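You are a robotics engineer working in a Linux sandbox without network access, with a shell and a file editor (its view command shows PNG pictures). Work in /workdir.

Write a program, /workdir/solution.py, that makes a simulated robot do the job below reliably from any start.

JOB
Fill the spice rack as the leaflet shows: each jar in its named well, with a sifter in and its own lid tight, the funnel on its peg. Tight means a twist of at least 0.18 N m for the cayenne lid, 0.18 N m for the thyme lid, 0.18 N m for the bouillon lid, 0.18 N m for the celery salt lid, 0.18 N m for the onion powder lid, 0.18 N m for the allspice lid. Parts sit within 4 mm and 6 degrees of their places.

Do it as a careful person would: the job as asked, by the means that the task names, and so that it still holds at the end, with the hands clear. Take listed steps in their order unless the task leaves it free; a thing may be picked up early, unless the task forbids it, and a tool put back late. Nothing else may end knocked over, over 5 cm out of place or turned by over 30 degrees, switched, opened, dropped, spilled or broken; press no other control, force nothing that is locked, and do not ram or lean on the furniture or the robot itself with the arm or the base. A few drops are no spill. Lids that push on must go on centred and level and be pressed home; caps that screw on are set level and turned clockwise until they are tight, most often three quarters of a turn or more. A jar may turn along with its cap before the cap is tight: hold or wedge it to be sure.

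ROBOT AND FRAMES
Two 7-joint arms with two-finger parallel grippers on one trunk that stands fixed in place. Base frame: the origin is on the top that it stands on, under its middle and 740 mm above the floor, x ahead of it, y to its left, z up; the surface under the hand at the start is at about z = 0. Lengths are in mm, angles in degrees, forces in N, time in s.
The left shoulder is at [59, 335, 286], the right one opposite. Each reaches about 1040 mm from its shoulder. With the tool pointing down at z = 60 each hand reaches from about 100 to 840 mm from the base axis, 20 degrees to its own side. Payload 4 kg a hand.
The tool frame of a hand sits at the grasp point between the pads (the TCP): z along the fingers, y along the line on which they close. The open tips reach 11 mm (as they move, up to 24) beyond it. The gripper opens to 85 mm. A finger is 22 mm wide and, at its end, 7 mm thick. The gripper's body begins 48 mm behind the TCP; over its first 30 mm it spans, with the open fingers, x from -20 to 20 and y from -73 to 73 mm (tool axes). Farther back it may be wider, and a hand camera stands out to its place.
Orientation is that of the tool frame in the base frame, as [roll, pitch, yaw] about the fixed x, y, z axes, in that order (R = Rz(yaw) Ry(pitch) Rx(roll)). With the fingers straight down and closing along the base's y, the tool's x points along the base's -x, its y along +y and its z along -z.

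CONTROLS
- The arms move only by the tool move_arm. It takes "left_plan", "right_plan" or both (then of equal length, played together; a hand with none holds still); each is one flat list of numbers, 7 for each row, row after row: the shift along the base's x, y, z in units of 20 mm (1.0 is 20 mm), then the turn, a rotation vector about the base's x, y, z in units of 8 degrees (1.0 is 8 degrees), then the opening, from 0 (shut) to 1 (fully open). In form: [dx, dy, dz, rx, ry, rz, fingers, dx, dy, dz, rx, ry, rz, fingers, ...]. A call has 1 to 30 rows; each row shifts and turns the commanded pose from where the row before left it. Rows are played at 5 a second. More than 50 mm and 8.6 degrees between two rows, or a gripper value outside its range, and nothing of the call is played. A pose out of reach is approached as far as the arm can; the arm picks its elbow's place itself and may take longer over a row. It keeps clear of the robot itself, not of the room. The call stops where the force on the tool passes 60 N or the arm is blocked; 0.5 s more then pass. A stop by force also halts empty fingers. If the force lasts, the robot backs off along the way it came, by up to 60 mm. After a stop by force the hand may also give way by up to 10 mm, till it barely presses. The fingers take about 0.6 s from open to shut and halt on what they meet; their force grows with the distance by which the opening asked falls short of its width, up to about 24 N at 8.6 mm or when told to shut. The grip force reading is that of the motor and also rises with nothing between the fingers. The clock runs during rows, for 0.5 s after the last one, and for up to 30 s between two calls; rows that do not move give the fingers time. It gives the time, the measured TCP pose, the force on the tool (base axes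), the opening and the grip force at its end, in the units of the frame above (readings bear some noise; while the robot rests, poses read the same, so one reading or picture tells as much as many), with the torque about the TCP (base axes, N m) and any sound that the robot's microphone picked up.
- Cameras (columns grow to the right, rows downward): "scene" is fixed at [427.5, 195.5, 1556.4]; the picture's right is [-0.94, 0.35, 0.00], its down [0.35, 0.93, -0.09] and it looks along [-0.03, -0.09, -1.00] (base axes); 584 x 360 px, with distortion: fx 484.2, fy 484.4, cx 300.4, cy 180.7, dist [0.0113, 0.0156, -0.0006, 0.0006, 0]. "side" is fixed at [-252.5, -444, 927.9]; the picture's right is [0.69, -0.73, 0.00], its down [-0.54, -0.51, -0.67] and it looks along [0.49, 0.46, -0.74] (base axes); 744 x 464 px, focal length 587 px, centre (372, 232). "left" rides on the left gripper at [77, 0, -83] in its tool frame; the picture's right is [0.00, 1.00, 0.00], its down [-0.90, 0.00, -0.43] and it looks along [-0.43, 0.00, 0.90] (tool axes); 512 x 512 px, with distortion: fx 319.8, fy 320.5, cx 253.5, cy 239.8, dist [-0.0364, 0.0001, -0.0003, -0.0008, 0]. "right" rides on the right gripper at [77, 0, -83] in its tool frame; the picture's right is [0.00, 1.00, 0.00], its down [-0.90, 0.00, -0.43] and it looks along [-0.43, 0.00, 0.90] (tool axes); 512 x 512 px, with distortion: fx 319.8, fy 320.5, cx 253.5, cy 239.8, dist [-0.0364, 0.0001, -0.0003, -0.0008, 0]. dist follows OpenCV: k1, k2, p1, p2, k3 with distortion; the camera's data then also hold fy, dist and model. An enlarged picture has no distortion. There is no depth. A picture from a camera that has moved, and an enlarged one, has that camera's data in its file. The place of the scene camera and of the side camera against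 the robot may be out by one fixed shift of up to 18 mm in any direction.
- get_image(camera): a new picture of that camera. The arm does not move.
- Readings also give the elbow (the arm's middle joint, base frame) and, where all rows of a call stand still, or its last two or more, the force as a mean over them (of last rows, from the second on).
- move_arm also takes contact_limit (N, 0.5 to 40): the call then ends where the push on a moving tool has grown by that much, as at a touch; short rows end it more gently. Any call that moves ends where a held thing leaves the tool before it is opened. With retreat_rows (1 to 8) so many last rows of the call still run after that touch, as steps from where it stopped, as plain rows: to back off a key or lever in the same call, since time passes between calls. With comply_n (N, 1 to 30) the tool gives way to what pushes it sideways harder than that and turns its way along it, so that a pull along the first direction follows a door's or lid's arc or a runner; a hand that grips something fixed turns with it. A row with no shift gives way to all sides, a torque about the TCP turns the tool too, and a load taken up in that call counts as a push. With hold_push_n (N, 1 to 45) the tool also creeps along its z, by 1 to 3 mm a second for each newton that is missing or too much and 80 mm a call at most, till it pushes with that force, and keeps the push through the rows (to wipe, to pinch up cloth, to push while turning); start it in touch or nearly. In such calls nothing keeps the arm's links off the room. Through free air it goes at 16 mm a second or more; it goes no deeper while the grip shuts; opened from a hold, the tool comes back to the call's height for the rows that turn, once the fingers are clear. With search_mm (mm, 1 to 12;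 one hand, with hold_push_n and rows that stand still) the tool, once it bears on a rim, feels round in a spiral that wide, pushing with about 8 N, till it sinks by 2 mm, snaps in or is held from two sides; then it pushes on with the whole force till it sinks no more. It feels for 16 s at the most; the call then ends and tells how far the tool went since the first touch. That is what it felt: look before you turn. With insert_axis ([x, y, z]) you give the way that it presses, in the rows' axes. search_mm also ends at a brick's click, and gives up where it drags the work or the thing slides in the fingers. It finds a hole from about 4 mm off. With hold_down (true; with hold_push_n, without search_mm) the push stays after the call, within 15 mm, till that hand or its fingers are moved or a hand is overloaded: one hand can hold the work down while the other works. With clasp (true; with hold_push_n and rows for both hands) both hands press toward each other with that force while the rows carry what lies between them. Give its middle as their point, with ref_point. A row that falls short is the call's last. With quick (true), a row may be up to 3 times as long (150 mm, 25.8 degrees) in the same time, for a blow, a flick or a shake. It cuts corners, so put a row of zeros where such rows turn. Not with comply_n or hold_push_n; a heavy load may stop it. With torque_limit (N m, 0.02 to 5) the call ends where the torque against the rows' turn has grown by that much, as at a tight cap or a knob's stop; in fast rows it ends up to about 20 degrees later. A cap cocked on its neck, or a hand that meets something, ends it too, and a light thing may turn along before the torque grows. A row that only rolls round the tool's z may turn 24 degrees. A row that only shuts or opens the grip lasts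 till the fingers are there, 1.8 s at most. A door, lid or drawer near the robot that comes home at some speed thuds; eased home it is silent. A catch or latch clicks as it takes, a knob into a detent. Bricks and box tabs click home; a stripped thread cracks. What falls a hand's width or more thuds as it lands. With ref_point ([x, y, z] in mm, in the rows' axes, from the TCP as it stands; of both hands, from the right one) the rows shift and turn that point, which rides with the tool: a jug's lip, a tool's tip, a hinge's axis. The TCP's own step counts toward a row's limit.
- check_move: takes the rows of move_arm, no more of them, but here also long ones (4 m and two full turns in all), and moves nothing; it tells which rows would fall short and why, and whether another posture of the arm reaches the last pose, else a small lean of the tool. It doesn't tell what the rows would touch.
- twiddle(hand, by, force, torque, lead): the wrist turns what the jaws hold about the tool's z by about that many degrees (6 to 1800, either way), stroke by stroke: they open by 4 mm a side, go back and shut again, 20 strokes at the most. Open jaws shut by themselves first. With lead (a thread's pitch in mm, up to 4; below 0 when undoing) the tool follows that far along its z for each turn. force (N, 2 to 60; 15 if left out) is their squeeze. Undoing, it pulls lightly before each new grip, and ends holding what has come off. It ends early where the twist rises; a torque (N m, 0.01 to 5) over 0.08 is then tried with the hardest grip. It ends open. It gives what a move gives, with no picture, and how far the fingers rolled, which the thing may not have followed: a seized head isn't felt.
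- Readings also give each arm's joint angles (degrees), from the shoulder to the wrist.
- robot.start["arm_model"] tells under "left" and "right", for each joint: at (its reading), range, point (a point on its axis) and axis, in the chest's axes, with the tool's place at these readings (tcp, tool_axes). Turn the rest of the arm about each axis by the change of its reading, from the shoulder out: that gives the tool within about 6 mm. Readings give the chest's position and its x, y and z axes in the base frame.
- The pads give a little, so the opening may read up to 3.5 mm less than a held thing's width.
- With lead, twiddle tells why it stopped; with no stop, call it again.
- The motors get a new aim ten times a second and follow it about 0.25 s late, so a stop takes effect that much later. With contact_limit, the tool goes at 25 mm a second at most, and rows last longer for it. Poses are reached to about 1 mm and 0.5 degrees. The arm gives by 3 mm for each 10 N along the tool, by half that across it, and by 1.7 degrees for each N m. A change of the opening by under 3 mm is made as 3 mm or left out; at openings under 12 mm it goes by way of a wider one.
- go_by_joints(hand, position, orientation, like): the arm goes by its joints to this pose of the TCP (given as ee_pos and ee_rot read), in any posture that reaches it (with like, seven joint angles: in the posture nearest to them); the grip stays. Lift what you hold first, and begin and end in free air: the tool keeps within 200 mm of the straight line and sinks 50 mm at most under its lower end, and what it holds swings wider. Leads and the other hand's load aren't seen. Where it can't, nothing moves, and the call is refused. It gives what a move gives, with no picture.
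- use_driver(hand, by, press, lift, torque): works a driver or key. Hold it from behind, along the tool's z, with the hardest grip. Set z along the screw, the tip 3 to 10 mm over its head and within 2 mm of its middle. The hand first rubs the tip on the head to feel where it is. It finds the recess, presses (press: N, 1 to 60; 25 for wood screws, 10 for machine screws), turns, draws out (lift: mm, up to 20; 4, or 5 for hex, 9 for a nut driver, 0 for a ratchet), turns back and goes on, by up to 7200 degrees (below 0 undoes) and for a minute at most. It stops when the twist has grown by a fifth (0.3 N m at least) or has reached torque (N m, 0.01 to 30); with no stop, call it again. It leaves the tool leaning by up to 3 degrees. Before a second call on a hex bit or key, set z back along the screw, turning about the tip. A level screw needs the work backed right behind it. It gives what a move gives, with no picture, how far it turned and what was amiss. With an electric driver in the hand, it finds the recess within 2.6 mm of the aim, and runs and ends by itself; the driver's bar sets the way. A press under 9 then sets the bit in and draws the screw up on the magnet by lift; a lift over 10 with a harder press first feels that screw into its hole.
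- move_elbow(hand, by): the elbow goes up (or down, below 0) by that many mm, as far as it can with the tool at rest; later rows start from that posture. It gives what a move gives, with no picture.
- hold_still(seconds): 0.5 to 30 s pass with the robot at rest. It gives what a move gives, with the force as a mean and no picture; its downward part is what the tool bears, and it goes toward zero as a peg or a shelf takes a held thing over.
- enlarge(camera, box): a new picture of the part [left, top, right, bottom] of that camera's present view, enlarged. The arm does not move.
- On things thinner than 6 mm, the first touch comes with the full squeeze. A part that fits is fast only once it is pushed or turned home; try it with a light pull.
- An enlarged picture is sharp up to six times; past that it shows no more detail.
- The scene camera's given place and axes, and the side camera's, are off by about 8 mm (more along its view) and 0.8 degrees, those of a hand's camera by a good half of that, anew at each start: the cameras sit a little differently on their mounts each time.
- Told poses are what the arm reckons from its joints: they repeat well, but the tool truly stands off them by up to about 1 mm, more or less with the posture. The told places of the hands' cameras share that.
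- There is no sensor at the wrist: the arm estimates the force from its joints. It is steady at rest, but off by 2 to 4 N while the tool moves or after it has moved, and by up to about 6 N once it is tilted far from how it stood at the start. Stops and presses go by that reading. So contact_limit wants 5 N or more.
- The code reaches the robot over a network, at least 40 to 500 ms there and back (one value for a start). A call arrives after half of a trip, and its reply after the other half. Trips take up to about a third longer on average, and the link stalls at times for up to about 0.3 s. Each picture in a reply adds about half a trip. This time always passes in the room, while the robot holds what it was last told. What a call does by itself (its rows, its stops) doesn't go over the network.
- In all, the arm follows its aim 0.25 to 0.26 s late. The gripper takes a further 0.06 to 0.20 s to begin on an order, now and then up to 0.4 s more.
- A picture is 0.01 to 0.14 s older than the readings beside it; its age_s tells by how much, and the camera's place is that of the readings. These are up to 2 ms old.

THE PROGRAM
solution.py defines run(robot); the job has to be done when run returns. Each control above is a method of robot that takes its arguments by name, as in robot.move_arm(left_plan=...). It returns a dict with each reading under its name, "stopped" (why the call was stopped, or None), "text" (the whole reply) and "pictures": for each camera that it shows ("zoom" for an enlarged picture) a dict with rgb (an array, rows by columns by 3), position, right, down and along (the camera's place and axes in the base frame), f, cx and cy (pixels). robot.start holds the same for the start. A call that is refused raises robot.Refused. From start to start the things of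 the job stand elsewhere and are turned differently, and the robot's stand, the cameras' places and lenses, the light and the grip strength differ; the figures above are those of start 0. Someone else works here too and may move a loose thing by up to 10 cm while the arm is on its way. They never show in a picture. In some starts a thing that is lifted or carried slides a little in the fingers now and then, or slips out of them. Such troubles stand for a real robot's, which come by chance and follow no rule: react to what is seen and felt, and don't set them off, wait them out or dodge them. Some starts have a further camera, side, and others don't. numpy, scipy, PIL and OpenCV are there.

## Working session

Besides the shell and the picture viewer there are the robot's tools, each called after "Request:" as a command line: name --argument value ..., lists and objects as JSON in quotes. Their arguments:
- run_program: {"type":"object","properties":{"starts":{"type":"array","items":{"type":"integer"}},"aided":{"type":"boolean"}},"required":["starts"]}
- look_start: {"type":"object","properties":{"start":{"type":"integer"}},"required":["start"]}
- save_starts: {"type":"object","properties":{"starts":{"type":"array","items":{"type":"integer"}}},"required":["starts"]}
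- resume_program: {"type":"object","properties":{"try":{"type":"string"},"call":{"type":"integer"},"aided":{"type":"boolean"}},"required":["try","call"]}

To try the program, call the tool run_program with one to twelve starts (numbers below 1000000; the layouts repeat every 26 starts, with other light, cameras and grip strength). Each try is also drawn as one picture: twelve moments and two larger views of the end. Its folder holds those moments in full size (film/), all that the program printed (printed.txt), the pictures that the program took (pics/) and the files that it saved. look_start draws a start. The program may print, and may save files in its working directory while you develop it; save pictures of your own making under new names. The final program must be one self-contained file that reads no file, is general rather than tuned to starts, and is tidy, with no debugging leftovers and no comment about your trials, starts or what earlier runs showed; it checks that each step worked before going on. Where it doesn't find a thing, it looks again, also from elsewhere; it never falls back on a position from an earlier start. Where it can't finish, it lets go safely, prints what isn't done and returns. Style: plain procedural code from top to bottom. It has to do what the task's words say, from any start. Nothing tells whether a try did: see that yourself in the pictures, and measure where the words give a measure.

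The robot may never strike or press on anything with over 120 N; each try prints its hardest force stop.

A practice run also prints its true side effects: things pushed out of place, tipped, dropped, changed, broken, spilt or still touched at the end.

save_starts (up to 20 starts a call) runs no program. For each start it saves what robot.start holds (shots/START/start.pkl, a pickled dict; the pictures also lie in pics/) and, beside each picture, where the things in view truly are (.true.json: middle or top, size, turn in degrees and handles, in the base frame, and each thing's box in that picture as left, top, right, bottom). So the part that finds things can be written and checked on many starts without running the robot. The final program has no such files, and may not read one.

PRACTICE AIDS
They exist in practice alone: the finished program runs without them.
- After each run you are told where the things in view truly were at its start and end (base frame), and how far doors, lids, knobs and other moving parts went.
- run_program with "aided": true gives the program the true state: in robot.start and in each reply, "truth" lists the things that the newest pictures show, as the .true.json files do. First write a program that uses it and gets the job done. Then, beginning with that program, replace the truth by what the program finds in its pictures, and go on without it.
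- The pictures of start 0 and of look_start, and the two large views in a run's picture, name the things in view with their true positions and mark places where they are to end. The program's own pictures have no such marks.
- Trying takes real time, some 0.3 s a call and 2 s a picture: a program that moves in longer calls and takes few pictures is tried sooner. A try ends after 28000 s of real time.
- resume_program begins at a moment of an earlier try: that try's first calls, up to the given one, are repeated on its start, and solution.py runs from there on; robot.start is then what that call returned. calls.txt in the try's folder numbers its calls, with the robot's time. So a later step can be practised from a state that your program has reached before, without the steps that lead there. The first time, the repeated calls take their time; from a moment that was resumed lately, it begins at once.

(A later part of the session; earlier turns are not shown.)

```bash
cd /workdir; cat src/1_model.py src/2_vision.py
```

```text
"""Fill the spice rack: jars into their wells, sifters in, lids tight, funnel on its peg.

Lengths are in mm and angles in degrees. A place on the table is (x, y, yaw), a tool pose is
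(position, rotation matrix). Everything is found with the two hand cameras.
"""
import itertools

import cv2
import numpy as np
from scipy.optimize import least_squares
from scipy.spatial.transform import Rotation

# ---------------------------------------------------------------------------------------------
# The parts and the robot
# ---------------------------------------------------------------------------------------------

# In the leaflet's order: colour of label and lid, colour of the spice, and the well's middle and
# rim height in the rack's frame (x toward the peg, y toward the high row).
SPICES = {
    "bouillon": ("yellow", "yellow", (38, 48, 62)),
    "thyme": ("green", "olive", (-32, 48, 62)),
    "cayenne": ("red", "red", (-102, 48, 62)),
    "allspice": ("orange", "brown", (38, -30, 30)),
    "onion powder": ("purple", "pale", (-32, -30, 30)),
    "celery salt": ("blue", "pale", (-102, -30, 30)),
}
WELL_HALF, WELL_DEPTH = 22.7, 18
PEG, PEG_RADIUS, PEG_TOP = (108, -30, 12), 8, 52
JAR_HALF, JAR_HEIGHT, SPICE_LEVEL = 22, 82, 74
LABEL_FACE, LABEL_HALF, LABEL_FOOT, LABEL_TOP = 22.2, 18.6, 21, 61
SIFTER_RADIUS, SIFTER_HEIGHT, PLUG_RADIUS, HOLE_RING, HOLE_RADIUS = 18.5, 15, 14.9, 9.2, 2.1
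LID_RADIUS, LID_HEIGHT = 22.3, 21
FUNNEL_RADIUS, FUNNEL_HEIGHT, SPOUT_BORE = 26.3, 50, 4.4

# Each kind as a column: half the side of a square one, the radius of a round one, the height.
SHAPES = {"jar": (JAR_HALF, 0, JAR_HEIGHT), "sifter": (0, SIFTER_RADIUS, SIFTER_HEIGHT),
          "lid": (0, LID_RADIUS, LID_HEIGHT), "funnel": (0, FUNNEL_RADIUS, FUNNEL_HEIGHT)}

# The round kinds as stacks of cones, each with the radius and height of its two ends.
PROFILES = {"sifter": [((PLUG_RADIUS, 0), (PLUG_RADIUS, 7.5)), ((SIFTER_RADIUS, 7.5), (SIFTER_RADIUS, SIFTER_HEIGHT))],
            "lid": [((LID_RADIUS, 0), (LID_RADIUS, LID_HEIGHT))],
            "funnel": [((FUNNEL_RADIUS, 0), (6.6, 27)), ((6.6, 27), (5.6, FUNNEL_HEIGHT))]}

# The pitch of each kind when it lies on its side.
LYING = {"jar": 90, "sifter": 90, "lid": 90, "funnel": 113}

# How each kind is taken: the finger tips' height on it, the opening on the way down, its width there.
GRIPS = {"jar": (50, 62, 44), "sifter": (9, 54, 36.8), "lid": (10.5, 62, 44.7), "funnel": (36, 40, 12.8)}
FIRST_LOOK, LAST_LOOK = 110, 45
LEANS = (-45, -30, -15, 0, 15, 30, 45, 60)

# How each kind is fitted: its seat's height over the jar's foot, how far over the seat it meets
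# the rim, how far over that it is aimed from, and the force in N that presses it home.
FITS = {"jar": (0, WELL_DEPTH, 55, 10), "sifter": (74.5, 7.5, 50, 25), "lid": (76.5, 13, 70, 10), "funnel": (0, 40, 60, 6)}
NUDGES = [np.array([[radius * np.cos(angle), radius * np.sin(angle), 0] for angle in np.arange(count) * 2 * np.pi / count])
          for radius, count in ((0, 1), (0, 1), (1.2, 5), (2.3, 8))]

# The lids: their order, the thread, the wrist's turn in one stroke and at least in all, and the twist in N m.
LID_ORDER = ("allspice", "onion powder", "celery salt", "bouillon", "thyme", "cayenne")
THREAD_LEAD, THREAD_DEPTH, STROKE, LEAST_TURN, TORQUE = 3, 5, 100, 240, 0.3

# Colours as (hue range, saturation range) in the plane of log(R/G) and log(G/B), once the
# table's wood has been balanced to WOOD.
WOOD = np.array([191.5, 160.5, 112.0])
COLOURS = {
    "red": ((-15, 28), (0.45, 9)),
    "orange": ((28, 60), (0.72, 9)),
    "yellow": ((64, 100), (0.6, 9)),
    "green": ((112, 175), (0.25, 9)),
    "blue": ((-170, -100), (0.25, 9)),
    "purple": ((-90, -20), (0.25, 9)),
    "olive": ((76, 125), (0.24, 0.7)),
    "brown": ((18, 49), (0.22, 0.7)),
    "pale": ((45, 125), (0.06, 0.23)),
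    "white": ((-181, 181), (0, 0.15)),
}

# How things differ from the wood in log(R/G), log(G/B) and log brightness: each label and spice,
# the sifters and the funnel.
PLAIN_TINTS = {"sifter": (-0.13, -0.26, 0.18), "funnel": (-0.1, -0.22, -0.08)}
TINTS = {
    "bouillon": ((0.13, 0.87, -0.65), (0.06, 0.56, -0.1)),
    "thyme": ((-0.43, 0.21, -0.9), (-0.12, 0.14, -0.4)),
    "cayenne": ((0.8, -0.09, -0.9), (0.74, 0.01, -0.54)),
    "allspice": ((0.6, 0.42, -0.9), (0.16, -0.01, -0.7)),
    "onion powder": ((0.22, -0.6, -0.85), (-0.11, -0.11, 0.24)),
    "celery salt": ((-0.33, -0.69, -0.85), (-0.13, -0.13, 0.13)),
}

HANDS = ("left", "right")
FULL_OPENING = 85
UPPER_ARM, FOREARM, WRIST = 421, 314, 310

# What is known at the moment: the robot's readings, the cameras' mounts and where things are.
world = {}


def spin(yaw):
    c, s = np.cos(np.radians(yaw)), np.sin(np.radians(yaw))
    return np.array([[c, -s, 0], [s, c, 0], [0, 0, 1]])


def turn(vector):
    return Rotation.from_rotvec(vector, degrees=True).as_matrix()


def wrap(angle, period=360):
    return (angle + period / 2) % period - period / 2


def placed(points, place):
    """Points of a thing's own frame in the base frame."""
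    return np.asarray(points, float) @ spin(place[2]).T + [place[0], place[1], 0]


def grid(*axes):
    return np.stack(np.meshgrid(*axes, indexing="ij"), -1).reshape(-1, len(axes)).astype(float)


def tip_reach(opening):
    """How far the finger tips stand beyond the TCP; they swing forward as they close."""
    return np.sqrt(57.5 ** 2 - (opening / 2 - 5.7) ** 2) - 33


def gripper_boxes(opening):
    """The gripper as boxes (x range, y range, z range) in the tool frame."""
    pad, tip = opening / 2, tip_reach(opening)
    finger = [((-11, 11), (pad, pad + 7), (tip - 8, tip)),
              ((-11, 11), (pad, pad + 14), (tip - 40, tip - 8)),
              ((-15, 15), (pad + 2, pad + 31), (tip - 57, tip - 40)),
              ((-15, 15), (pad + 10, max(pad + 33, 58)), (-55, tip - 57)),
              ((-15, 15), (40, max(pad + 33, 68)), (-85, -55))]
    mirrored = [(x, (-y[1], -y[0]), z) for x, y, z in finger]
    body = [((-20, 20), (-42, 42), (-100, -48)),
            ((-55, -30), (-20, 20), (-120, -82)),
            ((62, 100), (-15, 15), (-116, -83)),
            ((35, 80), (-47, 47), (-168, -137))]
    return finger + mirrored + body


# ---------------------------------------------------------------------------------------------
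# Pictures
# ---------------------------------------------------------------------------------------------

def wood_colour(pictures):
    """The commonest warm colour in these pictures, which is the table's."""
    rgb = np.vstack([p["rgb"][:280:3, ::3].reshape(-1, 3) for p in pictures]).astype(float)
    rgb = rgb[(rgb.max(1) < 250) & (rgb.min(1) > 25)]
    ratios = np.log(rgb[:, :2] / rgb[:, 1:])
    steps = np.array([0.01, 0.015])
    edges = [np.arange(0.03, 0.4, steps[0]), np.arange(0.15, 0.7, steps[1])]
    counts = cv2.GaussianBlur(np.histogramdd(ratios, edges)[0], (0, 0), 1.5)
    i, j = np.unravel_index(counts.argmax(), counts.shape)
    peak = np.array([edges[0][i], edges[1][j]]) + steps / 2
    near = (abs(ratios - peak) < 3.2 * steps).all(1)
    return np.median(rgb[near], 0) if near.any() else WOOD


def mounted(view, mount):
    """The view with its camera moved by mount: a shift and a turn in the camera's own axes."""
    place, axes = view["told"]
    return dict(view, place=place + axes @ mount[:3], axes=axes @ turn(mount[3:]))


def project(view, points):
    q = (np.asarray(points, float) - view["place"]) @ view["axes"]
    depth = np.maximum(q[..., 2], 0.01)
    x, y = q[..., 0] / depth, q[..., 1] / depth
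    k1, k2, p1, p2, k3 = view["dist"]
    r = np.minimum(x * x + y * y, 3)
    gain = 1 + r * (k1 + r * (k2 + r * k3))
    xy = np.clip(x * y, -3, 3)
    u = x * gain + 2 * p1 * xy + p2 * (r + 2 * np.minimum(x * x, 3))
    v = y * gain + 2 * p2 * xy + p1 * (r + 2 * np.minimum(y * y, 3))
    return np.clip(np.stack([u, v], -1) * view["focal"] + view["centre"], -9000, 9000)


def sample(image, pixels):
    """Interpolated values of an image at an array of pixel positions; 0 outside."""
    flat = pixels.reshape(-1, 2).astype(np.float32)
    rows = np.pad(flat, ((0, -len(flat) % 512), (0, 0))).reshape(-1, 512, 2)
    values = cv2.remap(image.astype(np.float32, copy=False), rows, None, cv2.INTER_LINEAR)
    return values.reshape(-1, *image.shape[2:])[:len(flat)].reshape(pixels.shape[:-1] + image.shape[2:])


def in_sight(view, points):
    return sample(view["open"], project(view, points)) > 0.9


def make_view(picture, wood, mount, tool, opening):
    """A hand camera's picture with its geometry, its colour maps and what the fingers leave open."""
    rgb = cv2.GaussianBlur(picture["rgb"].astype(np.float32), (0, 0), 0.7)
    rgb *= (WOOD / wood).astype(np.float32)
    axes = Rotation.from_matrix(np.array([picture[k] for k in ("right", "down", "along")]).T)
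    view = mounted({"rgb": rgb, "told": (np.array(picture["position"], float), axes.as_matrix()),
                    "focal": np.array([picture["f"], picture.get("fy", picture["f"])]),
                    "centre": np.array([picture["cx"], picture["cy"]]),
                    "dist": picture.get("dist", np.zeros(5))}, mount)
    log = np.log(rgb + 12)
    a, b = log[..., 0] - log[..., 1] - 0.02, log[..., 1] - log[..., 2] - 0.07
    hue, saturation = np.degrees(np.arctan2(b, a)), np.hypot(a, b)
    for colour, (hues, saturations) in COLOURS.items():
        view[colour] = (hue > hues[0]) & (hue <= hues[1]) & (saturation >= saturations[0]) & (saturation < saturations[1])
    view["white"] &= rgb[..., 1] > 70
    hidden = np.zeros(rgb.shape[:2], np.uint8)
    for box in gripper_boxes(opening)[:11]:
        corners = project(view, grid(*box) @ tool[1].T + tool[0])
        cv2.fillConvexPoly(hidden, cv2.convexHull(corners.astype(np.int32)), 1)
    hidden[[0, -1]] = hidden[:, [0, -1]] = 1
    view["open"] = cv2.dilate(hidden, np.ones((9, 9), np.uint8)) == 0
    return view


def table_cells(view, z, step):
    """A level grid at height z under the view, with each cell's pixel."""
    half = min(1.5 * (view["place"][2] - z), 650)
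    middle = view["place"][:2] + np.clip(0.8 * view["axes"][:2, 2] * view["place"][2], -300, 300)
    span = np.arange(-half, half, step)
    cells = grid(middle[0] + span, middle[1] + span, [z]).reshape(len(span), len(span), 3)
    return cells, np.vstack([project(view, rows).astype(np.float32) for rows in np.array_split(cells, 16)])


def peaks(score, least, spacing):
    """Indices of the local maxima of a map, best first."""
    smooth = cv2.GaussianBlur(score, (0, 0), 1.0)
    top = cv2.dilate(smooth, np.ones((2 * spacing + 1,) * 2, np.uint8))
    found = []
    for cell in sorted(np.argwhere((smooth >= top) & (score > least)), key=lambda c: -smooth[tuple(c)]):
        if all(abs(cell - other).max() > spacing for other in found):
            found.append(cell)
    return [tuple(cell) for cell in found]


def ring_kernel(inner, outer, step):
    span = np.arange(-int(outer / step), int(outer / step) + 1) * step
    radius = np.hypot(span[:, None], span)
    kernel = ((radius >= inner) & (radius <= outer)).astype(np.float32)
    return kernel / kernel.sum()


def disc_seeds(view, colour, cells, pixels, radius, step):
    """Middles of level discs of that colour and radius."""
    patch = sample(view[colour] & view["open"], pixels)
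    inside = cv2.filter2D(patch, -1, ring_kernel(0, radius, step))
    outside = cv2.filter2D(patch, -1, ring_kernel(radius + 12, radius + 22, step))
    score = np.where(inside > 0.4, inside - 0.7 * outside, 0).astype(np.float32)
    return [cells[cell][:2] for cell in peaks(score, 0.33, int(18 / step))[:14]]


# ---------------------------------------------------------------------------------------------
# Fitting outlines to edges. An outline is an array with a row for each point on it: the point,
# its tangent, a point inside the shape, and the colour change that marks the inside (zeros: any).
# ---------------------------------------------------------------------------------------------

BRIGHTER = np.array([0.2, 0.2, 0.6])
DARKER = np.array([-0.33, -0.33, -0.33])
ANY = np.zeros(3)


def richer(colour):
    hue = np.radians(np.mean(COLOURS[colour][0]))
    return np.array([np.cos(hue), np.sin(hue) - np.cos(hue), -np.sin(hue)])


def outline(points, tangents, inside, cue):
    return np.stack(np.broadcast_arrays(points, tangents, np.asarray(inside, float), cue), 1)


def segment(start, end, inside, cue, count):
    start, end = np.array(start, float), np.array(end, float)
    points = start + np.linspace(0.12, 0.88, count)[:, None] * (end - start)
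    return outline(points, (end - start) / np.linalg.norm(end - start), inside, cue)


def rectangle(middle, half_x, half_y, cue, counts):
    corners = [np.add(middle, (x * half_x, y * half_y, 0)) for x, y in ((-1, -1), (1, -1), (1, 1), (-1, 1))]
    return np.vstack([segment(corners[i], corners[(i + 1) % 4], middle, cue, counts[i % 2]) for i in range(4)])


def arc(radius, z, cue, middle=0, half=180, count=36):
    angles = np.radians(middle + half * (2 * (np.arange(count) + 0.5) / count - 1))
    out = np.stack([np.cos(angles), np.sin(angles), 0 * angles], 1)
    return outline(radius * out + [0, 0, z], np.cross([0, 0, 1], out), (0, 0, z), cue)


def moved(shape, shift):
    return shape + np.outer([1, 0, 1, 0], shift)


def posed(points, pose):
    """Points of a thing's frame at the pose (x, y, z, roll, pitch, yaw)."""
    return points @ (spin(pose[5]) @ turn([pose[3], pose[4], 0])).T + pose[:3]


def standing(place, z=0):
    return np.array([place[0], place[1], z, 0, 0, place[2]], float)


def cones(kind):
    return [np.vstack([arc(radius, z, ANY, count=20)[:, 0] for radius, z in ends]) for ends in PROFILES[kind]]


def body_points(kind):
    """Points all round a thing, in its own frame."""
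    if kind == "jar":
        return grid(*[np.linspace(-JAR_HALF, JAR_HALF, 5)] * 2, np.linspace(0, JAR_HEIGHT, 5))
    return np.vstack(cones(kind))


def middle_of(kind, pose):
    return posed(np.array([0, 0, SHAPES[kind][2] / 2]), pose)


def lowest(kind, pose):
    return posed(body_points(kind), pose)[:, 2].min()


def centred(kind, middle, pitch, yaw):
    """The pose of a thing with its middle at that point."""
    pose = np.array([0, 0, 0, 0, pitch, yaw], float)
    return pose + [*(middle - middle_of(kind, pose)), 0, 0, 0]


def resting(kind, spot, pitch, yaw):
    """The pose of a thing with its middle over a spot on which it rests."""
    pose = centred(kind, spot, pitch, yaw)
    return pose + [0, 0, spot[2] - lowest(kind, pose), 0, 0, 0]


def turned_over(kind, pose):
    return centred(kind, middle_of(kind, pose), wrap(pose[4] + 180), pose[5])


def hiding(view, things):
    """The view without the parts that these things cover."""
    hidden = np.zeros(view["open"].shape, np.uint8)
    for thing in things:
        pixels = project(view, posed(body_points(thing["kind"]), thing["pose"]))
        cv2.fillConvexPoly(hidden, cv2.convexHull(pixels.astype(np.int32)), 1)
< truncated lines 340-440 >
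...SPICES[spice][0]], pixels), cv2.MORPH_CLOSE, np.ones((3, 3)))
        _, _, stats, centres = cv2.connectedComponentsWithStats((patch > 0.4).astype(np.uint8))
        for area, (column, row) in zip(stats[1:, 4], centres[1:]):
            if 35 < area < 190:
                seed = cells[int(round(row)), int(round(column))]
                origins = seed - spins @ middle
                shares = [sample(view[SPICES[s][0]], project(view, origins[:, None] + label_points(s) @ spins.transpose(0, 2, 1))).mean(1)
                          for s in SPICES]
                scores = np.minimum(shares, 0.7).mean(0) / 0.7
                i = scores.argmax()
                if scores[i] > best[0]:
                    best = (scores[i], np.array([*origins[i, :2], yaws[i]]))
    return best


def find_leaflet(views, rack):
    """The middle of the leaflet's foot, with its y pointing to the wall, and a score from 0 to 1."""
    step, best = 5, (0.0, None)
    span = np.arange(-600, 601, step)
    along, across = np.meshgrid(np.arange(-260, 261, step), np.arange(-30, 31, step), indexing="ij")
    parts = [(across >= 10) & (abs(along) < 195), (across <= -10) & (abs(along) < 195),
             (abs(across) <= 10) & (along > 220), (abs(across) <= 10) & (along < -220)]
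    for yaw in rack[2] + np.r_[-40:41:2, 140:221:2]:
        cells = placed(grid(span, span[90:], [0]), (*rack[:2], yaw)).reshape(len(span), -1, 3)[:, 40:115]
        pixels = [project(view, cells) for view in views]
        seen = sum(sample(view["open"], p) for view, p in zip(views, pixels))
        white = sum(sample(view["white"] & view["open"], p) for view, p in zip(views, pixels)) / np.maximum(seen, 0.01)
        other = np.minimum(seen, 1) * (1 - white)
        paper, front, end, other_end = (cv2.filter2D(image, -1, (part / part.sum()).astype(np.float32))
                                        for image, part in zip((white, other, other, other), parts))
        score = (paper * front * (1 + end + other_end) / 3)[70:-70]
        cell = np.unravel_index(score.argmax(), score.shape)
        if score[cell] > best[0]:
            best = (score[cell], np.array([*cells[70:-70][cell][:2], yaw]))
    return best


def peg_outline():
    plate = [(76, -80, 12), (140, -80, 12), (140, 80, 12), (76, 80, 12)]
    return np.vstack([segment(plate[i], plate[i + 1], PEG, ANY, count) for i, count in enumerate((6, 14, 6))]
                     + [moved(arc(PEG_RADIUS, 0, DARKER, count=16), PEG)])


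def lid_outline(camera, colour):
    near = bearing(camera)
    if np.hypot(*camera[:2]) < 1.2 * LID_RADIUS:
        return arc(LID_RADIUS - 0.4, LID_HEIGHT - 0.6, richer(colour))
    half = np.degrees(np.arccos(LID_RADIUS / np.hypot(*camera[:2])))
    return np.vstack([arc(LID_RADIUS - 0.4, LID_HEIGHT - 0.6, richer(colour), near + 180, 180 - half, 26),
                      arc(LID_RADIUS, 0.3, richer(colour), near, half, 20)])


def sifter_outline(camera):
    near = bearing(camera)
    return np.vstack([arc(SIFTER_RADIUS, SIFTER_HEIGHT, BRIGHTER, near + 180, 115, 30),
                      arc(SIFTER_RADIUS, SIFTER_HEIGHT, BRIGHTER, near, 65, 10)])


def hole_middles():
    return np.vstack([(0, 0, SIFTER_HEIGHT), arc(HOLE_RING, SIFTER_HEIGHT, ANY, count=8)[:, 0]])


def holes_outline():
    return np.vstack([moved(arc(HOLE_RADIUS, 0, DARKER, count=8), middle) for middle in hole_middles()])


def funnel_outline():
    return np.vstack([arc(FUNNEL_RADIUS, 1, ANY), arc(SPOUT_BORE, FUNNEL_HEIGHT, DARKER, count=12)])


def faces_toward(camera):
    """Yaws of the jar's four faces, each with how squarely the camera sees its outside."""
    views = [(yaw, (camera - [0, 0, 41]) @ spin(yaw) - [JAR_HALF, 0, 0]) for yaw in (0, 90, 180, 270)]
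    return [(yaw, ray[0] / np.linalg.norm(ray)) for yaw, ray in views]


def jar_outline(camera, cue):
    """The labels' edges: all of those that face the camera, and the tops of the others through the glass."""
    parts = []
    for yaw, facing in faces_toward(camera):
        low, high = (np.array([[LABEL_FACE, y, z] for y in (-LABEL_HALF, LABEL_HALF)]) @ spin(yaw).T
                     for z in (LABEL_FOOT, LABEL_TOP))
        middle = (low + high).mean(0) / 2
        if facing > 0.1:
            parts += [segment(*high, middle, cue, 12), segment(*low, middle, cue, 8)]
            parts += [segment(low[i], high[i], middle, cue, 7) for i in (0, 1)]
        else:
            parts.append(segment(*high, middle, ANY, 8))
    return np.vstack(parts)


def patches(kind, spice, camera, lying):
    """A thing as convex patches of one tint each, in the order in which they hide each other."""
    if kind != "jar":
        return [(points, TINTS[spice][0] if spice else PLAIN_TINTS[kind]) for points in cones(kind)]
    label, filling = np.array(TINTS[spice])
    sheet = grid([LABEL_FACE], [-LABEL_HALF, LABEL_HALF], [LABEL_FOOT, LABEL_TOP])
    fronts, backs = ([spin(yaw).T for yaw, facing in faces_toward(camera) if side * facing > 0] for side in (1, -1))
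    glass = [(grid([-21, 21], [-21, 21], [0, 66]), (-0.02, -0.02, -0.2))] + [(sheet @ face, (-0.05, -0.05, -1.1)) for face in backs]
    contents, labels = grid([-18, 18], [-18, 18], [4, 63]), [(sheet @ face, label) for face in fronts]
    if lying:
        neck = np.vstack([arc(16, z, ANY, count=12)[:, 0] for z in (63, JAR_HEIGHT)])
        lettering = 0.5 * label - (0, 0, 0.6) if SPICES[spice][0] == "yellow" else 0.3 * label - (0.08, 0.15, -0.15)
        return ([(neck, (-0.04, -0.03, -0.25))] + glass + [(contents, 0.9 * filling - (0, 0, 0.35))] + labels
                + [(grid([LABEL_FACE], [-15, 15], [40, 50]) @ face, lettering) for face in fronts])
    return glass + [(contents, 0.55 * filling - (0, 0, 0.65)), (contents[1::2], 0.7 * filling - (0.03, 0.05, 0.2)),
                    (arc(15.5, SPICE_LEVEL, ANY, count=12)[:, 0], filling)] + labels


def paint_sums(view, kind, spice, poses, reach):
    """For each pose, shifted by up to reach steps of 2 mm, what picture and paint have in common and in all."""
    camera, weight = view["place"], np.float32([1, 1, 0.5])
    corners = np.vstack([posed(body_points(kind), pose) for pose in poses])
    level = corners[:, 2].max() - 8

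    def flat(points):
        return camera[:2] + (points - camera)[:, :2] * (camera[2] - level) / (camera[2] - np.minimum(points[:, 2:], level + 8))

    corner, size = flat(corners).min(0) - 6, (np.ptp(flat(corners), axis=0) / 2).astype(int) + 6
    cells = grid(*(corner[i] + 0.5 + 2 * np.arange(-reach, size[i] + reach) for i in (0, 1)), [level])
    pixels = project(view, cells.reshape(*size + 2 * reach, 3))
    seen, log = sample(view["open"], pixels), np.log(sample(view["rgb"], pixels) + 12)
    sums = np.zeros((len(poses), 2, 2 * reach + 1, 2 * reach + 1))
    if seen.mean() < 0.2:
        return sums
    tints = np.dstack([log[..., 0] - log[..., 1] - 0.17, log[..., 1] - log[..., 2] - 0.33,
                       log.mean(2) - np.percentile(log.mean(2)[seen > 0.5], 60)]) * weight * seen[..., None]
    for i, pose in enumerate(poses):
        canvas = np.zeros((*2 * size, 4), np.float32)
        for points, tint in patches(kind, spice, camera_from(view, pose), pose[4] != 0):
            hull = cv2.convexHull((16 * (flat(posed(points, pose)) - corner)[:, ::-1]).astype(np.int32))
            cv2.fillConvexPoly(canvas, hull, (*np.multiply(tint, weight).tolist(), 1), shift=4)
        canvas = cv2.resize(canvas, None, fx=0.5, fy=0.5, interpolation=cv2.INTER_AREA)
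        painted, counts = cv2.GaussianBlur(canvas[..., :3], (0, 0), 0.6), cv2.dilate(canvas[..., 3], np.ones((5, 5)))
        common, of_picture, of_paint = (cv2.matchTemplate(image, template, cv2.TM_CCORR) for image, template in (
            (tints, painted), ((tints ** 2).sum(2), counts), (seen, (painted ** 2).sum(2))))
        sums[i] = common, of_picture + np.maximum(of_paint, 0.7 * (painted ** 2).sum())
    return sums


def match_paint(views, kind, spice, poses, search):
    """Match a painted thing to the pictures near these poses: the best pose and its likeness, about 1 if true."""
    reach = int(search / 2)
    sums = sum(paint_sums(view, kind, spice, poses, reach) for view in views)
    likeness = 2.2 * sums[:, 0] / (sums[:, 1] + 1e-6)
    i, *cell = np.unravel_index(likeness.argmax(), likeness.shape)
    return poses[i] + [*2 * (np.array(cell) - reach), 0, 0, 0, 0], float(likeness.max())


def silhouette(view, kind, pose):
    """The outline of a round thing against what lies behind it."""
    parts, pieces = cones(kind), []
    hulls = [project(view, posed(points, pose)).astype(np.float32) for points in parts]
    for points, pixels in zip(parts, hulls):
        corners = points[cv2.convexHull(pixels, returnPoints=False)[:, 0]]
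        pieces += [segment(start, end, points.mean(0), ANY, int(np.linalg.norm(end - start) / 6) + 1)
                   for start, end in zip(corners, np.roll(corners, 1, 0))]
    shape = np.vstack(pieces)
    depths = [max(cv2.pointPolygonTest(cv2.convexHull(pixels), point.tolist(), True) for pixels in hulls)
              for point in project(view, posed(shape[:, 0], pose))]
    return shape[np.array(depths) < 0.3]


def match_resting(views, kind, spice, spot):
    """The best pose of a thing that rests near a spot, flat or on its side, and how sure that is."""
    ways = [(0, range(0, 90 if kind == "jar" else 1, 9)), (LYING[kind], range(0, 360, 15))] + [(180, [0])] * (kind == "sifter")
    matches = []
    for pitch, yaws in ways:
        pose, _ = match_paint(views, kind, spice, [resting(kind, spot, pitch, yaw) for yaw in yaws], 22)
        nearer = np.r_[middle_of(kind, pose)[:2], spot[2]]
        pose, score = match_paint(views, kind, spice, [resting(kind, nearer, pitch, pose[5] + yaw) for yaw in range(-9, 10, 3)], 6)
        if kind != "jar":
            fits = [fit_outline(view, silhouette(view, kind, pose), pose, (2, 2, 1, 0, 4, 4), 2.5, 0.08)[1] for view in views]
            note("     ", pitch, score, np.array(fits))
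            score = (score + np.mean(fits)) / 2
        matches.append((turned_over(kind, pose) if pitch == 180 else pose, score))
    return max(matches, key=lambda match: match[1])


def brightness(view, points):
    return np.log(sample(view["rgb"], project(view, points)).mean(-1) + 12)


def match_holes(view, pose, reach):
    """Shift and turn a sifter's pose until its nine holes lie on dark spots; also gives their contrast."""
    span = np.arange(-reach, reach + 0.1, 0.8)
    shifts, best = grid(span, span, [0]), (pose, 0.0)
    between = np.vstack([arc(radius, SIFTER_HEIGHT, ANY, count=8)[:, 0] for radius in (4.6, 14)])
    for yaw in range(0, 45, 6):
        dark, light = (brightness(view, posed(shifts[:, None] + points @ spin(yaw).T, pose))
                       for points in (hole_middles(), between))
        contrast = np.percentile(light, 25, axis=1) - (dark.mean(1) + np.percentile(dark, 75, axis=1)) / 2
        i = contrast.argmax()
        if contrast[i] > best[1]:
            best = (np.array([*posed(shifts[i], pose), *pose[3:5] @ spin(yaw)[:2, :2], pose[5] + yaw]), contrast[i])
    return best


def measure(view, kind, spice, pose, doubt, reach):
    """A thing's pose from its edges, starting at a pose near it, and the share of them that fit."""
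    camera = camera_from(view, pose)
    if kind == "jar":
        pose, _ = fit_outline(view, jar_outline(camera, richer(SPICES[spice][0])), pose, doubt, reach)
        return fit_outline(view, jar_outline(camera, ANY), pose, doubt, 1)
    if kind == "lid":
        return fit_outline(view, lid_outline(camera, SPICES[spice][0]), pose, doubt, reach, 0.08)
    if kind == "funnel":
        return fit_outline(view, funnel_outline(), pose, doubt, reach, 0.035)
    if np.linalg.norm(camera) < 260:
        turned, contrast = match_holes(view, pose, reach)
        if contrast > 0.2:
            return fit_outline(view, holes_outline(), turned, (*doubt[:3], *[max(doubt[3:5])] * 2, 5), 0.8)
    return fit_outline(view, sifter_outline(camera), pose, doubt, reach)


def hollowness(view, pose):
    """The share of a lid's top that is darker just inside the rim, as its open end is."""
    inside, rim = (brightness(view, posed(arc(radius, LID_HEIGHT, ANY)[:, 0], pose)) for radius in (16.5, 20.8))
    return np.mean(inside < rim - 0.15)


def funnel_contrast(view, pose):
    """The share of a funnel's rim that is darker than the table beside it, if its bore is darker still."""
    inside, outside = (brightness(view, posed(arc(radius, z, ANY)[:, 0], pose)) for radius, z in ((21, 4), (32, 0)))
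    bore = brightness(view, posed(np.array([[0, 0, FUNNEL_HEIGHT]]), pose))[0]
    return np.mean(inside < outside - 0.06) * (bore < np.median(inside) - 0.15)


def funnel_seeds(view, cells, pixels, step):
    """Dark dots of the size of the spout's bore, each over a dim disc."""
    patch = np.log(sample(view["rgb"][..., 2].copy(), pixels) + 12)
    dot = cv2.morphologyEx(patch, cv2.MORPH_CLOSE, (ring_kernel(0, 6.5, step) > 0).astype(np.uint8)) - patch
    dot = cv2.filter2D(dot * (sample(view["open"], pixels) > 0.9), -1, ring_kernel(0, 2.5, step))
    score = dot - 4 * cv2.filter2D(dot, -1, ring_kernel(7, 20, step))
    seeds = [cells[cell][:2] for cell in peaks(score, 0.15, int(10 / step))[:60]]
    return [seed for seed in seeds if funnel_contrast(view, standing((*seed, 0))) > 0.5]


def recognise(view, kind, spice, place, yaws):
    """The pose of a thing that stands on the table near a place, and how sure that is, about 1 at best."""
    if kind == "jar":
        return match_paint([view], kind, spice, [standing((*place[:2], yaw)) for yaw in yaws], 22)
    pose, fit = measure(view, kind, spice, standing((*place[:2], 0)), (8, 8, 0, 0, 0, 0), 3 if kind == "funnel" else 6)
    _, radius, height = SHAPES[kind]
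    if kind == "funnel":
        likeness = funnel_contrast(view, pose)
    else:
        likeness = share(view, SPICES[spice][0] if spice else "white", posed(arc(0.82 * radius, height, ANY)[:, 0], pose))
    return pose, fit * min(likeness / 0.75, 1)


def find_things(view):
    """All that looks like one of the loose things in this view, each with its score."""
    step = 2.0
    high, low = (table_cells(view, z, step) for z in (SPICE_LEVEL, 16))
    seeds = {("sifter", None): disc_seeds(view, "white", *low, SIFTER_RADIUS, step),
             ("funnel", None): funnel_seeds(view, *table_cells(view, FUNNEL_HEIGHT, step), step)}
    for spice, (colour, filling, _) in SPICES.items():
        seeds["jar", spice] = disc_seeds(view, filling, *high, 17, step)
        seeds["lid", spice] = disc_seeds(view, colour, *low, LID_RADIUS, step)
    found = []
    for (kind, spice), places in seeds.items():
        for place in places:
            pose, score = recognise(view, kind, spice, place, np.arange(0, 90, 9))
            if score > 0.55:
                found.append({"kind": kind, "spice": spice, "pose": pose, "score": score, "camera": view["place"]})
    return found
```

```bash
cd /workdir; sed -n 195,305p src/2_vision.py
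```

```text
    """The view without the parts that these things cover."""
    hidden = np.zeros(view["open"].shape, np.uint8)
    for thing in things:
        pixels = project(view, posed(body_points(thing["kind"]), thing["pose"]))
        cv2.fillConvexPoly(hidden, cv2.convexHull(pixels.astype(np.int32)), 1)
    return dict(view, open=view["open"] & (cv2.dilate(hidden, np.ones((7, 7), np.uint8)) == 0))


def find_edges(view, shape, pose, reach):
    """For each outline point the nearest strong edge within reach pixels: pixel, normal, strength."""
    pixels, ahead, inside = (project(view, posed(p, pose))
                             for p in (shape[:, 0], shape[:, 0] + shape[:, 1], shape[:, 2]))
    normals = (ahead - pixels)[:, ::-1] * [1, -1]
    normals /= np.linalg.norm(normals, axis=1, keepdims=True) + 1e-9
    normals *= np.where(((pixels - inside) * normals).sum(1) < 0, -1, 1)[:, None]
    steps = np.arange(-np.ceil(reach) - 1.5, np.ceil(reach) + 1.6, 0.5)
    profile = sample(view["rgb"], pixels[:, None] + steps[:, None] * normals[:, None])
    change = (profile[:, :-4] - profile[:, 4:]) / (profile.mean(1, keepdims=True) + 12)
    cue = shape[:, 3]
    response = np.where(cue.any(1)[:, None], (change * cue[:, None]).sum(2), np.linalg.norm(change, axis=2) / 1.7)
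    steps = steps[2:-2]
    before, here, after = response[:, :-2], response[:, 1:-1], response[:, 2:]
    crest = np.where((here >= before) & (here > after), here, 0)
    best = (crest * np.exp(-0.5 * (steps[1:-1] / reach) ** 2)).argmax(1)
    rows = np.arange(len(best))
    before, here, after = before[rows, best], here[rows, best], after[rows, best]
    offset = steps[best + 1] + 0.25 * np.clip((before - after) / np.minimum(before - 2 * here + after, -1e-6), -2, 2)
    return pixels + offset[:, None] * normals, normals, crest[rows, best] * (sample(view["open"], pixels) > 0.9)


def edge_misses(view, shape, pose, edges):
    return ((project(view, posed(shape[:, 0], pose)) - edges[0]) * edges[1]).sum(1)


def fit_outline(view, shape, pose, doubt, reach, weakest=0.05):
    """Move a thing's pose until its outline lies on the picture's edges.

    doubt says how far off each of the six figures may be (0: fixed), reach how far in mm to look
    for edges at first. Gives the pose and the share of the visible outline that found its edge.
    """
    pose, doubt = np.array(pose, float), np.array(doubt, float)
    free, guess = doubt > 0, pose.copy()
    pixels_per_mm = view["focal"][0] / np.linalg.norm(posed(shape[:, 0].mean(0), pose) - view["place"])
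    reach = max(reach * pixels_per_mm, 2.0)
    for width in (reach, max(reach * 0.6, 2.0), max(reach * 0.3, 1.5), 1.5):
        edges = find_edges(view, shape, pose, width)
        good = edges[2] > weakest
        if good.sum() < 8:
            return pose, 0.0
        weights = np.sqrt(np.minimum(edges[2] / (4 * weakest), 1)) * good
        for _ in range(4):
            misses = edge_misses(view, shape, pose, edges)
            slopes = np.array([edge_misses(view, shape, pose + 0.05 * step, edges) - misses
                               for step in np.eye(6)[free]]).T / 0.05
            trust = weights ** 2 / (1 + (misses / (0.4 * width)) ** 2) / width ** 2
            normal = slopes.T @ (slopes * trust[:, None]) + np.diag(doubt[free] ** -2)
            pull = slopes.T @ (trust * misses) + (pose - guess)[free] / doubt[free] ** 2
            pose[free] -= np.linalg.solve(normal, pull)
    on_edge = good & (abs(edge_misses(view, shape, pose, edges)) < max(1.0, 0.6 * pixels_per_mm))
    seen = in_sight(view, posed(shape[:, 0], pose)).sum()
    return pose, on_edge.sum() / max(seen, min(0.4 * len(shape), 30))


def share(view, colour, points):
    """The share of the visible points that have this colour."""
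    pixels = project(view, points)
    seen = sample(view["open"], pixels)
    return (sample(view[colour], pixels) * seen).sum(-1) / np.maximum(seen.sum(-1), 0.3 * seen.shape[-1])


def camera_from(view, pose):
    """The camera's position in a thing's own frame."""
    return (view["place"] - pose[:3]) @ spin(pose[5]) @ turn([pose[3], pose[4], 0])


def bearing(vector):
    return np.degrees(np.arctan2(vector[1], vector[0]))


# ---------------------------------------------------------------------------------------------
# Finding the things
# ---------------------------------------------------------------------------------------------

def label_middle(spice):
    return np.add(SPICES[spice][2], (0, -35.1, 0))


def rack_outline(empty_wells=tuple(SPICES)):
    parts = [rectangle(label_middle(s), 30.8, 6.9, richer(SPICES[s][0]), (8, 3)) for s in SPICES]
    parts += [rectangle(SPICES[s][2], WELL_HALF, WELL_HALF, DARKER, (4, 4)) for s in empty_wells]
    return np.vstack(parts)


def label_points(spice):
    return label_middle(spice) + grid(np.linspace(-28, 28, 8), [-4, 4], [0])


def find_rack(view):
    """The rack's place from its row of coloured labels, with a score from 0 to 1."""
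    best = (0.0, None)
    yaws = np.arange(0, 360, 3.0)
    spins = np.array([spin(yaw) for yaw in yaws])
    for spice in ("thyme", "cayenne", "onion powder", "celery salt"):
        middle = label_middle(spice)
        cells, pixels = table_cells(view, middle[2], 3)
        patch = cv2.morphologyEx(sample(view[SPICES[spice][0]], pixels), cv2.MORPH_CLOSE, np.ones((3, 3)))
        _, _, stats, centres = cv2.connectedComponentsWithStats((patch > 0.4).astype(np.uint8))
        for area, (column, row) in zip(stats[1:, 4], centres[1:]):
            if 35 < area < 190:
                seed = cells[int(round(row)), int(round(column))]
                origins = seed - spins @ middle
```

```bash
cd /workdir; cat src/3_motion.py
```

```text
# ---------------------------------------------------------------------------------------------
# Keeping clear. A solid is a rounded rectangle drawn out along its z: (middle, axes, half sizes,
# corner radius). A stance is (x, y, z, azimuth of the camera, lean about the closing line).
# ---------------------------------------------------------------------------------------------

def heading(azimuth, lean):
    return spin(azimuth) @ np.diag([1.0, -1, -1]) @ turn([0, lean, 0])


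def tool_at(stance):
    return np.asarray(stance[:3], float), heading(stance[3], stance[4])


def backed(stance, distance):
    """The stance drawn back along the tool's own axis."""
    return np.asarray(stance, float) - [*(distance * heading(stance[3], stance[4])[:, 2]), 0, 0]


def raised(stance, height):
    return np.asarray(stance, float) + [0, 0, height, 0, 0]


def block(place, xs, ys, zs, radius=0):
    low, high = np.array([xs, ys, zs], float).T
    return placed((low + high) / 2, place), spin(place[2]), (high - low) / 2, radius


def rod(start, end, radius):
    start, end = np.array(start, float), np.array(end, float)
    axes = np.linalg.svd([end - start])[2][::-1].T
    return (start + end) / 2, axes, np.array([0, 0, np.linalg.norm(end - start) / 2]), radius


def distances(points, solid):
    middle, axes, half, radius = solid
    q = abs((points - middle) @ axes) - half
    flat = np.hypot(*np.maximum(q[..., :2], 0).T).T + np.minimum(q[..., :2].max(-1), 0) - radius
    return np.hypot(np.maximum(flat, 0), np.maximum(q[..., 2], 0)) + np.minimum(np.maximum(flat, q[..., 2]), 0)


def thing_solid(thing):
    pose = thing["pose"]
    half, radius, height = SHAPES[thing["kind"]]
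    return middle_of(thing["kind"], pose), spin(pose[5]) @ turn([0, pose[4], 0]), np.array([half, half, height / 2]), radius


def rack_solids(rack):
    return [block(rack, (-140, 140), (-80, 80), (0, PEG[2])), block(rack, (-140, 76), (-80, 3), (0, 30)),
            block(rack, (-140, 76), (3, 80), (0, 62)), block(rack, (PEG[0],) * 2, (PEG[1],) * 2, (0, PEG_TOP), 6)]


def leaflet_solids(leaflet):
    """The leaning sheet with its prop, and the wall behind it."""
    axes = spin(leaflet[2]) @ turn([62, 0, 0])
    sheet = placed([0, 0, 0], leaflet) + axes @ [0, 150, -15], axes, np.array([215, 155, 20]), 0
    return [sheet, block(leaflet, (-215, 215), (110, 200), (0, 200)), block(leaflet, (-2000, 2000), (215, 600), (0, 1500))]


def shoulder(hand):
    return np.array([60.0, 332 if hand == "left" else -332, 286])


MAST = rod((-12, 0, 105), (-200, 0, 850), 19)
TABLE = block((0, 0, 0), (-2000, 2000), (-2000, 2000), (-500, 0))


def fixtures():
    """What stays where it is: the camera mast, the arms' columns, the rack, the leaflet and the next work places."""
    solids = [block((0, 0, 0), (-116, 73), (-30, 30), (80, 110)), rod((0, 0, 0), (0, 0, 50), 50),
              rod((0, 0, 0), (0, 0, 100), 35), MAST]
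    solids += [rod(shoulder(hand) * [1, 1, 0], shoulder(hand) + [0, 0, 50], 52) for hand in HANDS]
    if world["rack"] is not None:
        solids += rack_solids(world["rack"]) + leaflet_solids(world["leaflet"])
        solids += [block((*world["rack"][:2], world["leaflet"][2]), xs, (-2000, 2000), (0, 285)) for xs in ((-2000, -610), (610, 2000))]
    return solids


def arm_solids(hand):
    position, axes = tool(hand)
    elbow, wrist = reading(hand, "elbow"), position - WRIST * axes[:, 2]
    return [rod(shoulder(hand), elbow, 60), rod(elbow, wrist, 55), rod(wrist, position + 25 * axes[:, 2], 100)]


def obstacles(apart_from=None):
    return fixtures() + [thing_solid(thing) for thing in world["things"] if not thing["hand"] and thing is not apart_from]


def box_points(box, spacing):
    return grid(*(np.linspace(low, high, int(np.ceil((high - low) / spacing)) + 1) for low, high in box))


def hand_points(opening, thing=None):
    """Points all over the hand, and over a thing that it holds, in the tool frame."""
    boxes = gripper_boxes(opening)
    points = [box_points(box, 12) for box in boxes[:10]] + [box_points(box, 24) for box in boxes[10:]]
    points += [arc(40 if z > -170 else 55, z, ANY, count=12)[:, 0] for z in range(-100, -WRIST - 50, -35)]
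    if thing:
        offset, lean = thing["grip"]
        points.append(body_points(thing["kind"]) @ heading(0, lean) + offset)
    return np.vstack(points)


def clearance(stances, points, solids):
    """The least distance from the hand's points to any solid in each of these stances."""
    cloud = np.array([points @ axes.T + position for position, axes in map(tool_at, stances)])
    middles = (cloud.max(1) + cloud.min(1)) / 2
    spread = np.linalg.norm(cloud - middles[:, None], axis=2).max(1)
    least = np.full(len(cloud), 60.0)
    for solid in solids:
        near = distances(middles, solid) - spread < least
        if near.any():
            least[near] = np.minimum(least[near], distances(cloud[near], solid).min(1))
    return least


def wrist_from_shoulder(hand, stance):
    return backed(stance, WRIST)[:3] - shoulder(hand)


def wrist_turn(hand, stance):
    """The camera's azimuth against the direction from the shoulder to the wrist."""
    return wrap(stance[3] - bearing(wrist_from_shoulder(hand, stance)))


def arm_angles(wrist):
    """The upper arm's tilt from upright and the elbow's bend, with the elbow straight over the arm."""
    span = np.linalg.norm(wrist)
    at_shoulder = np.arccos((UPPER_ARM ** 2 + span ** 2 - FOREARM ** 2) / (2 * UPPER_ARM * span))
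    bend = np.arccos((span ** 2 - UPPER_ARM ** 2 - FOREARM ** 2) / (2 * UPPER_ARM * FOREARM))
    return np.degrees([np.arccos(wrist[2] / span) - at_shoulder, bend])


def arm_allows(hand, stance, margin=0):
    """Whether the wrist is neither too near the shoulder nor too far, with the arm clear of the mast."""
    wrist = wrist_from_shoulder(hand, stance)
    if not 244 + 2 * margin < np.linalg.norm(wrist) < 728 - margin:
        return False
    elbow = spin(bearing(wrist)) @ turn([0, arm_angles(wrist)[0], 0]) @ [0, 0, UPPER_ARM]
    return distances(shoulder(hand) + np.linspace([elbow / 2, elbow], [elbow, wrist], 8), MAST).min() > 55 + margin


def in_reach(hand, stance):
    wrist = wrist_from_shoulder(hand, stance)
    return (np.hypot(*wrist[:2]) > 130 and abs(bearing(wrist)) < 155 and abs(wrist_turn(hand, stance)) <= 150
            and arm_allows(hand, stance, 6))


# ---------------------------------------------------------------------------------------------
# Moving
# ---------------------------------------------------------------------------------------------

def other_hand(hand):
    return HANDS[1 - HANDS.index(hand)]


def call(control, **arguments):
    try:
        reply = getattr(world["robot"], control)(**arguments)
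    except world["robot"].Refused as refusal:
        return {"stopped": f"refused: {refusal}"}
    world["readings"].update(reply)
    return reply


def reading(hand, name):
    return np.array(world["readings"][hand + "_" + name], float)


def tool(hand):
    return reading(hand, "ee_pos"), Rotation.from_euler("xyz", reading(hand, "ee_rot"), degrees=True).as_matrix()


def stance_of(hand):
    position, axes = tool(hand)
    return np.array([*position, bearing(axes[:, 1]) + 90, np.degrees(np.arctan2(axes[2, 0], -axes[2, 2]))])


def turn_now(hand):
    """The wrist's present turn, counted the way that its last joint is wound."""
    joint = reading(hand, "joint angles")[6] * (-1 if hand == "left" else 1)
    return joint + wrap(wrist_turn(hand, stance_of(hand)) - joint)


def rows_through(hand, poses, opening):
    rows, (position, axes) = [], tool(hand)
    for next_position, next_axes in poses:
        rotation = Rotation.from_matrix(next_axes @ axes.T).as_rotvec(degrees=True)
        count = int(max(np.linalg.norm(next_position - position) / 49.5, np.linalg.norm(rotation) / 8.5)) + 1
        rows += [[*(next_position - position) / 20 / count, *rotation / 8 / count, opening / FULL_OPENING]] * count
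        position, axes = next_position, next_axes
    return np.array(rows)


def play(hand, stances, **options):
    """Take the tool through these stances; gives why it stopped short, or None."""
    rows = rows_through(hand, map(tool_at, stances), world["opening"][hand])
    for first in range(0, len(rows), 30):
        stopped = call("move_arm", **{hand + "_plan": rows[first:first + 30].ravel().tolist()}, **options)["stopped"]
        if stopped:
            return stopped
    return None


def line(start, end, step=45):
    start, end = np.array(start, float), np.array(end, float)
    end[3] = start[3] + wrap(end[3] - start[3])
    count = int(max(np.linalg.norm((end - start)[:3]) / step, np.hypot(*(end - start)[3:]) / 8)) + 1
    return list(np.linspace(start, end, count + 1)[1:])


def slide(hand, stance, step=45, **options):
    """Go straight to a stance nearby."""
    return play(hand, line(stance_of(hand), stance, step), **options)


def set_fingers(hand, opening):
    world["opening"][hand] = opening
    call("move_arm", **{hand + "_plan": [0, 0, 0, 0, 0, 0, opening / FULL_OPENING]})


def square_elbow(hand):
    """Bring the elbow back over the arm if it has wandered off and the empty hand has room."""
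    stance, side = stance_of(hand), -1 if hand == "left" else 1
    if abs(reading(hand, "joint angles")[2]) < 25 or held(hand) or not in_reach(hand, stance):
        return
    if clearance([stance], hand_points(FULL_OPENING), obstacles() + arm_solids(other_hand(hand)))[0] < 45:
        return
    wrist = wrist_from_shoulder(hand, stance)
    lift, bend = arm_angles(wrist)
    joints = np.round([side * bearing(wrist), lift, 0, bend, 0, 180 - lift - bend, side * wrist_turn(hand, stance)], 1)
    call("go_by_joints", hand=hand, position=stance[:3].tolist(), orientation=reading(hand, "ee_rot").tolist(), like=joints.tolist())


def swing(hand, start, end, first_turn, draw_in):
    """Stances along which the wrist swings round the shoulder, drawn in by so much on the way."""
    ends = []
    for stance, turned in ((start, first_turn), (end, wrist_turn(hand, end))):
        wrist = wrist_from_shoulder(hand, stance)
        ends.append([np.hypot(*wrist[:2]), bearing(wrist), wrist[2], turned, stance[4]])
    shares = np.linspace(0, 1, 81)
    radius, around, height, turned, lean = np.linspace(*ends, len(shares)).T
    least = np.sqrt(np.maximum(265 ** 2 - height ** 2, 140 ** 2))
    radius -= np.clip(radius - least, 0, draw_in * np.minimum(1.5 * np.sin(np.pi * shares), 1))
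    wrists = shoulder(hand) + np.stack([radius * np.cos(np.radians(around)), radius * np.sin(np.radians(around)), height], 1)
    fine = np.array([backed(s, -WRIST) for s in np.column_stack([wrists, around + turned, lean])])
    steps = np.diff(fine, axis=0)
    effort = np.r_[0, np.cumsum(np.maximum(np.linalg.norm(steps[:, :3], axis=1) / 47, np.hypot(*steps[:, 3:].T) / 8.1))]
    marks = np.linspace(0, effort[-1], int(effort[-1]) + 2)[1:]
    return list(np.array([np.interp(marks, effort, column) for column in fine.T]).T)


def passable(hand, stances, points, solids, room):
    return all(arm_allows(hand, s) for s in stances) and clearance(stances, points, solids).min() >= room


def way_up(hand, stance, level, points, solids):
    """Where the hand gets clear to from a stance on rising to a level: along its axis, straight up or aslant."""
    if stance[2] >= level:
        return stance
    room = min(clearance([stance], points, solids)[0] - 2, 8)
    axis = heading(*stance[3:])[:, 2]
    inward = bearing(-wrist_from_shoulder(hand, stance))
    slants = [spin(inward + turned) @ [0.6, 0, 1] for turned in (0, 45, -45, 90, -90, 135, -135, 180)]
    for direction in [axis / axis[2], np.array([0, 0, 1])] + slants:
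        top = stance + [*direction * (level - stance[2]), 0, 0]
        if passable(hand, line(stance, top, 12), points, solids, room) and clearance([top], points, solids)[0] > 25:
            return top
    return None


def route(hand, goal):
    """Stances that lead to the goal well clear of everything known, or None."""
    start = stance_of(hand)
    points = hand_points(max(world["opening"][hand], reading(hand, "grip_width")), held(hand))
    solids = obstacles() + arm_solids(other_hand(hand)) + [TABLE]
    if clearance([goal], points, solids)[0] < 0:
        return None
    for level in (0, 110, 170, 240, 320, 420):
        up, down = (way_up(hand, stance, level, points, solids) for stance in (start, goal))
        if up is None or down is None:
            continue
        room = np.clip(clearance([up, down], points, solids).min() - 2, 15, 30)
        for draw_in in (0, 120, 300):
            across = swing(hand, up, down, turn_now(hand) + wrap(wrist_turn(hand, up) - turn_now(hand)), draw_in)
            if passable(hand, across, points, solids, room):
                return line(start, up) * (up is not start) + across + line(down, goal) * (down is not goal)
    return None


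def travel(hand, goal):
    """Go to a stance anywhere; tells whether the tool got there."""
    stances = route(hand, np.asarray(goal, float))
    if stances is None:
        return False
    play(hand, stances)
    square_elbow(hand)
    miss = stance_of(hand) - goal
    return np.linalg.norm(miss[:3]) < 6 and abs(wrap(miss[3:])).max() < 3


def held(hand):
    return next((thing for thing in world["things"] if thing["hand"] == hand), None)
```

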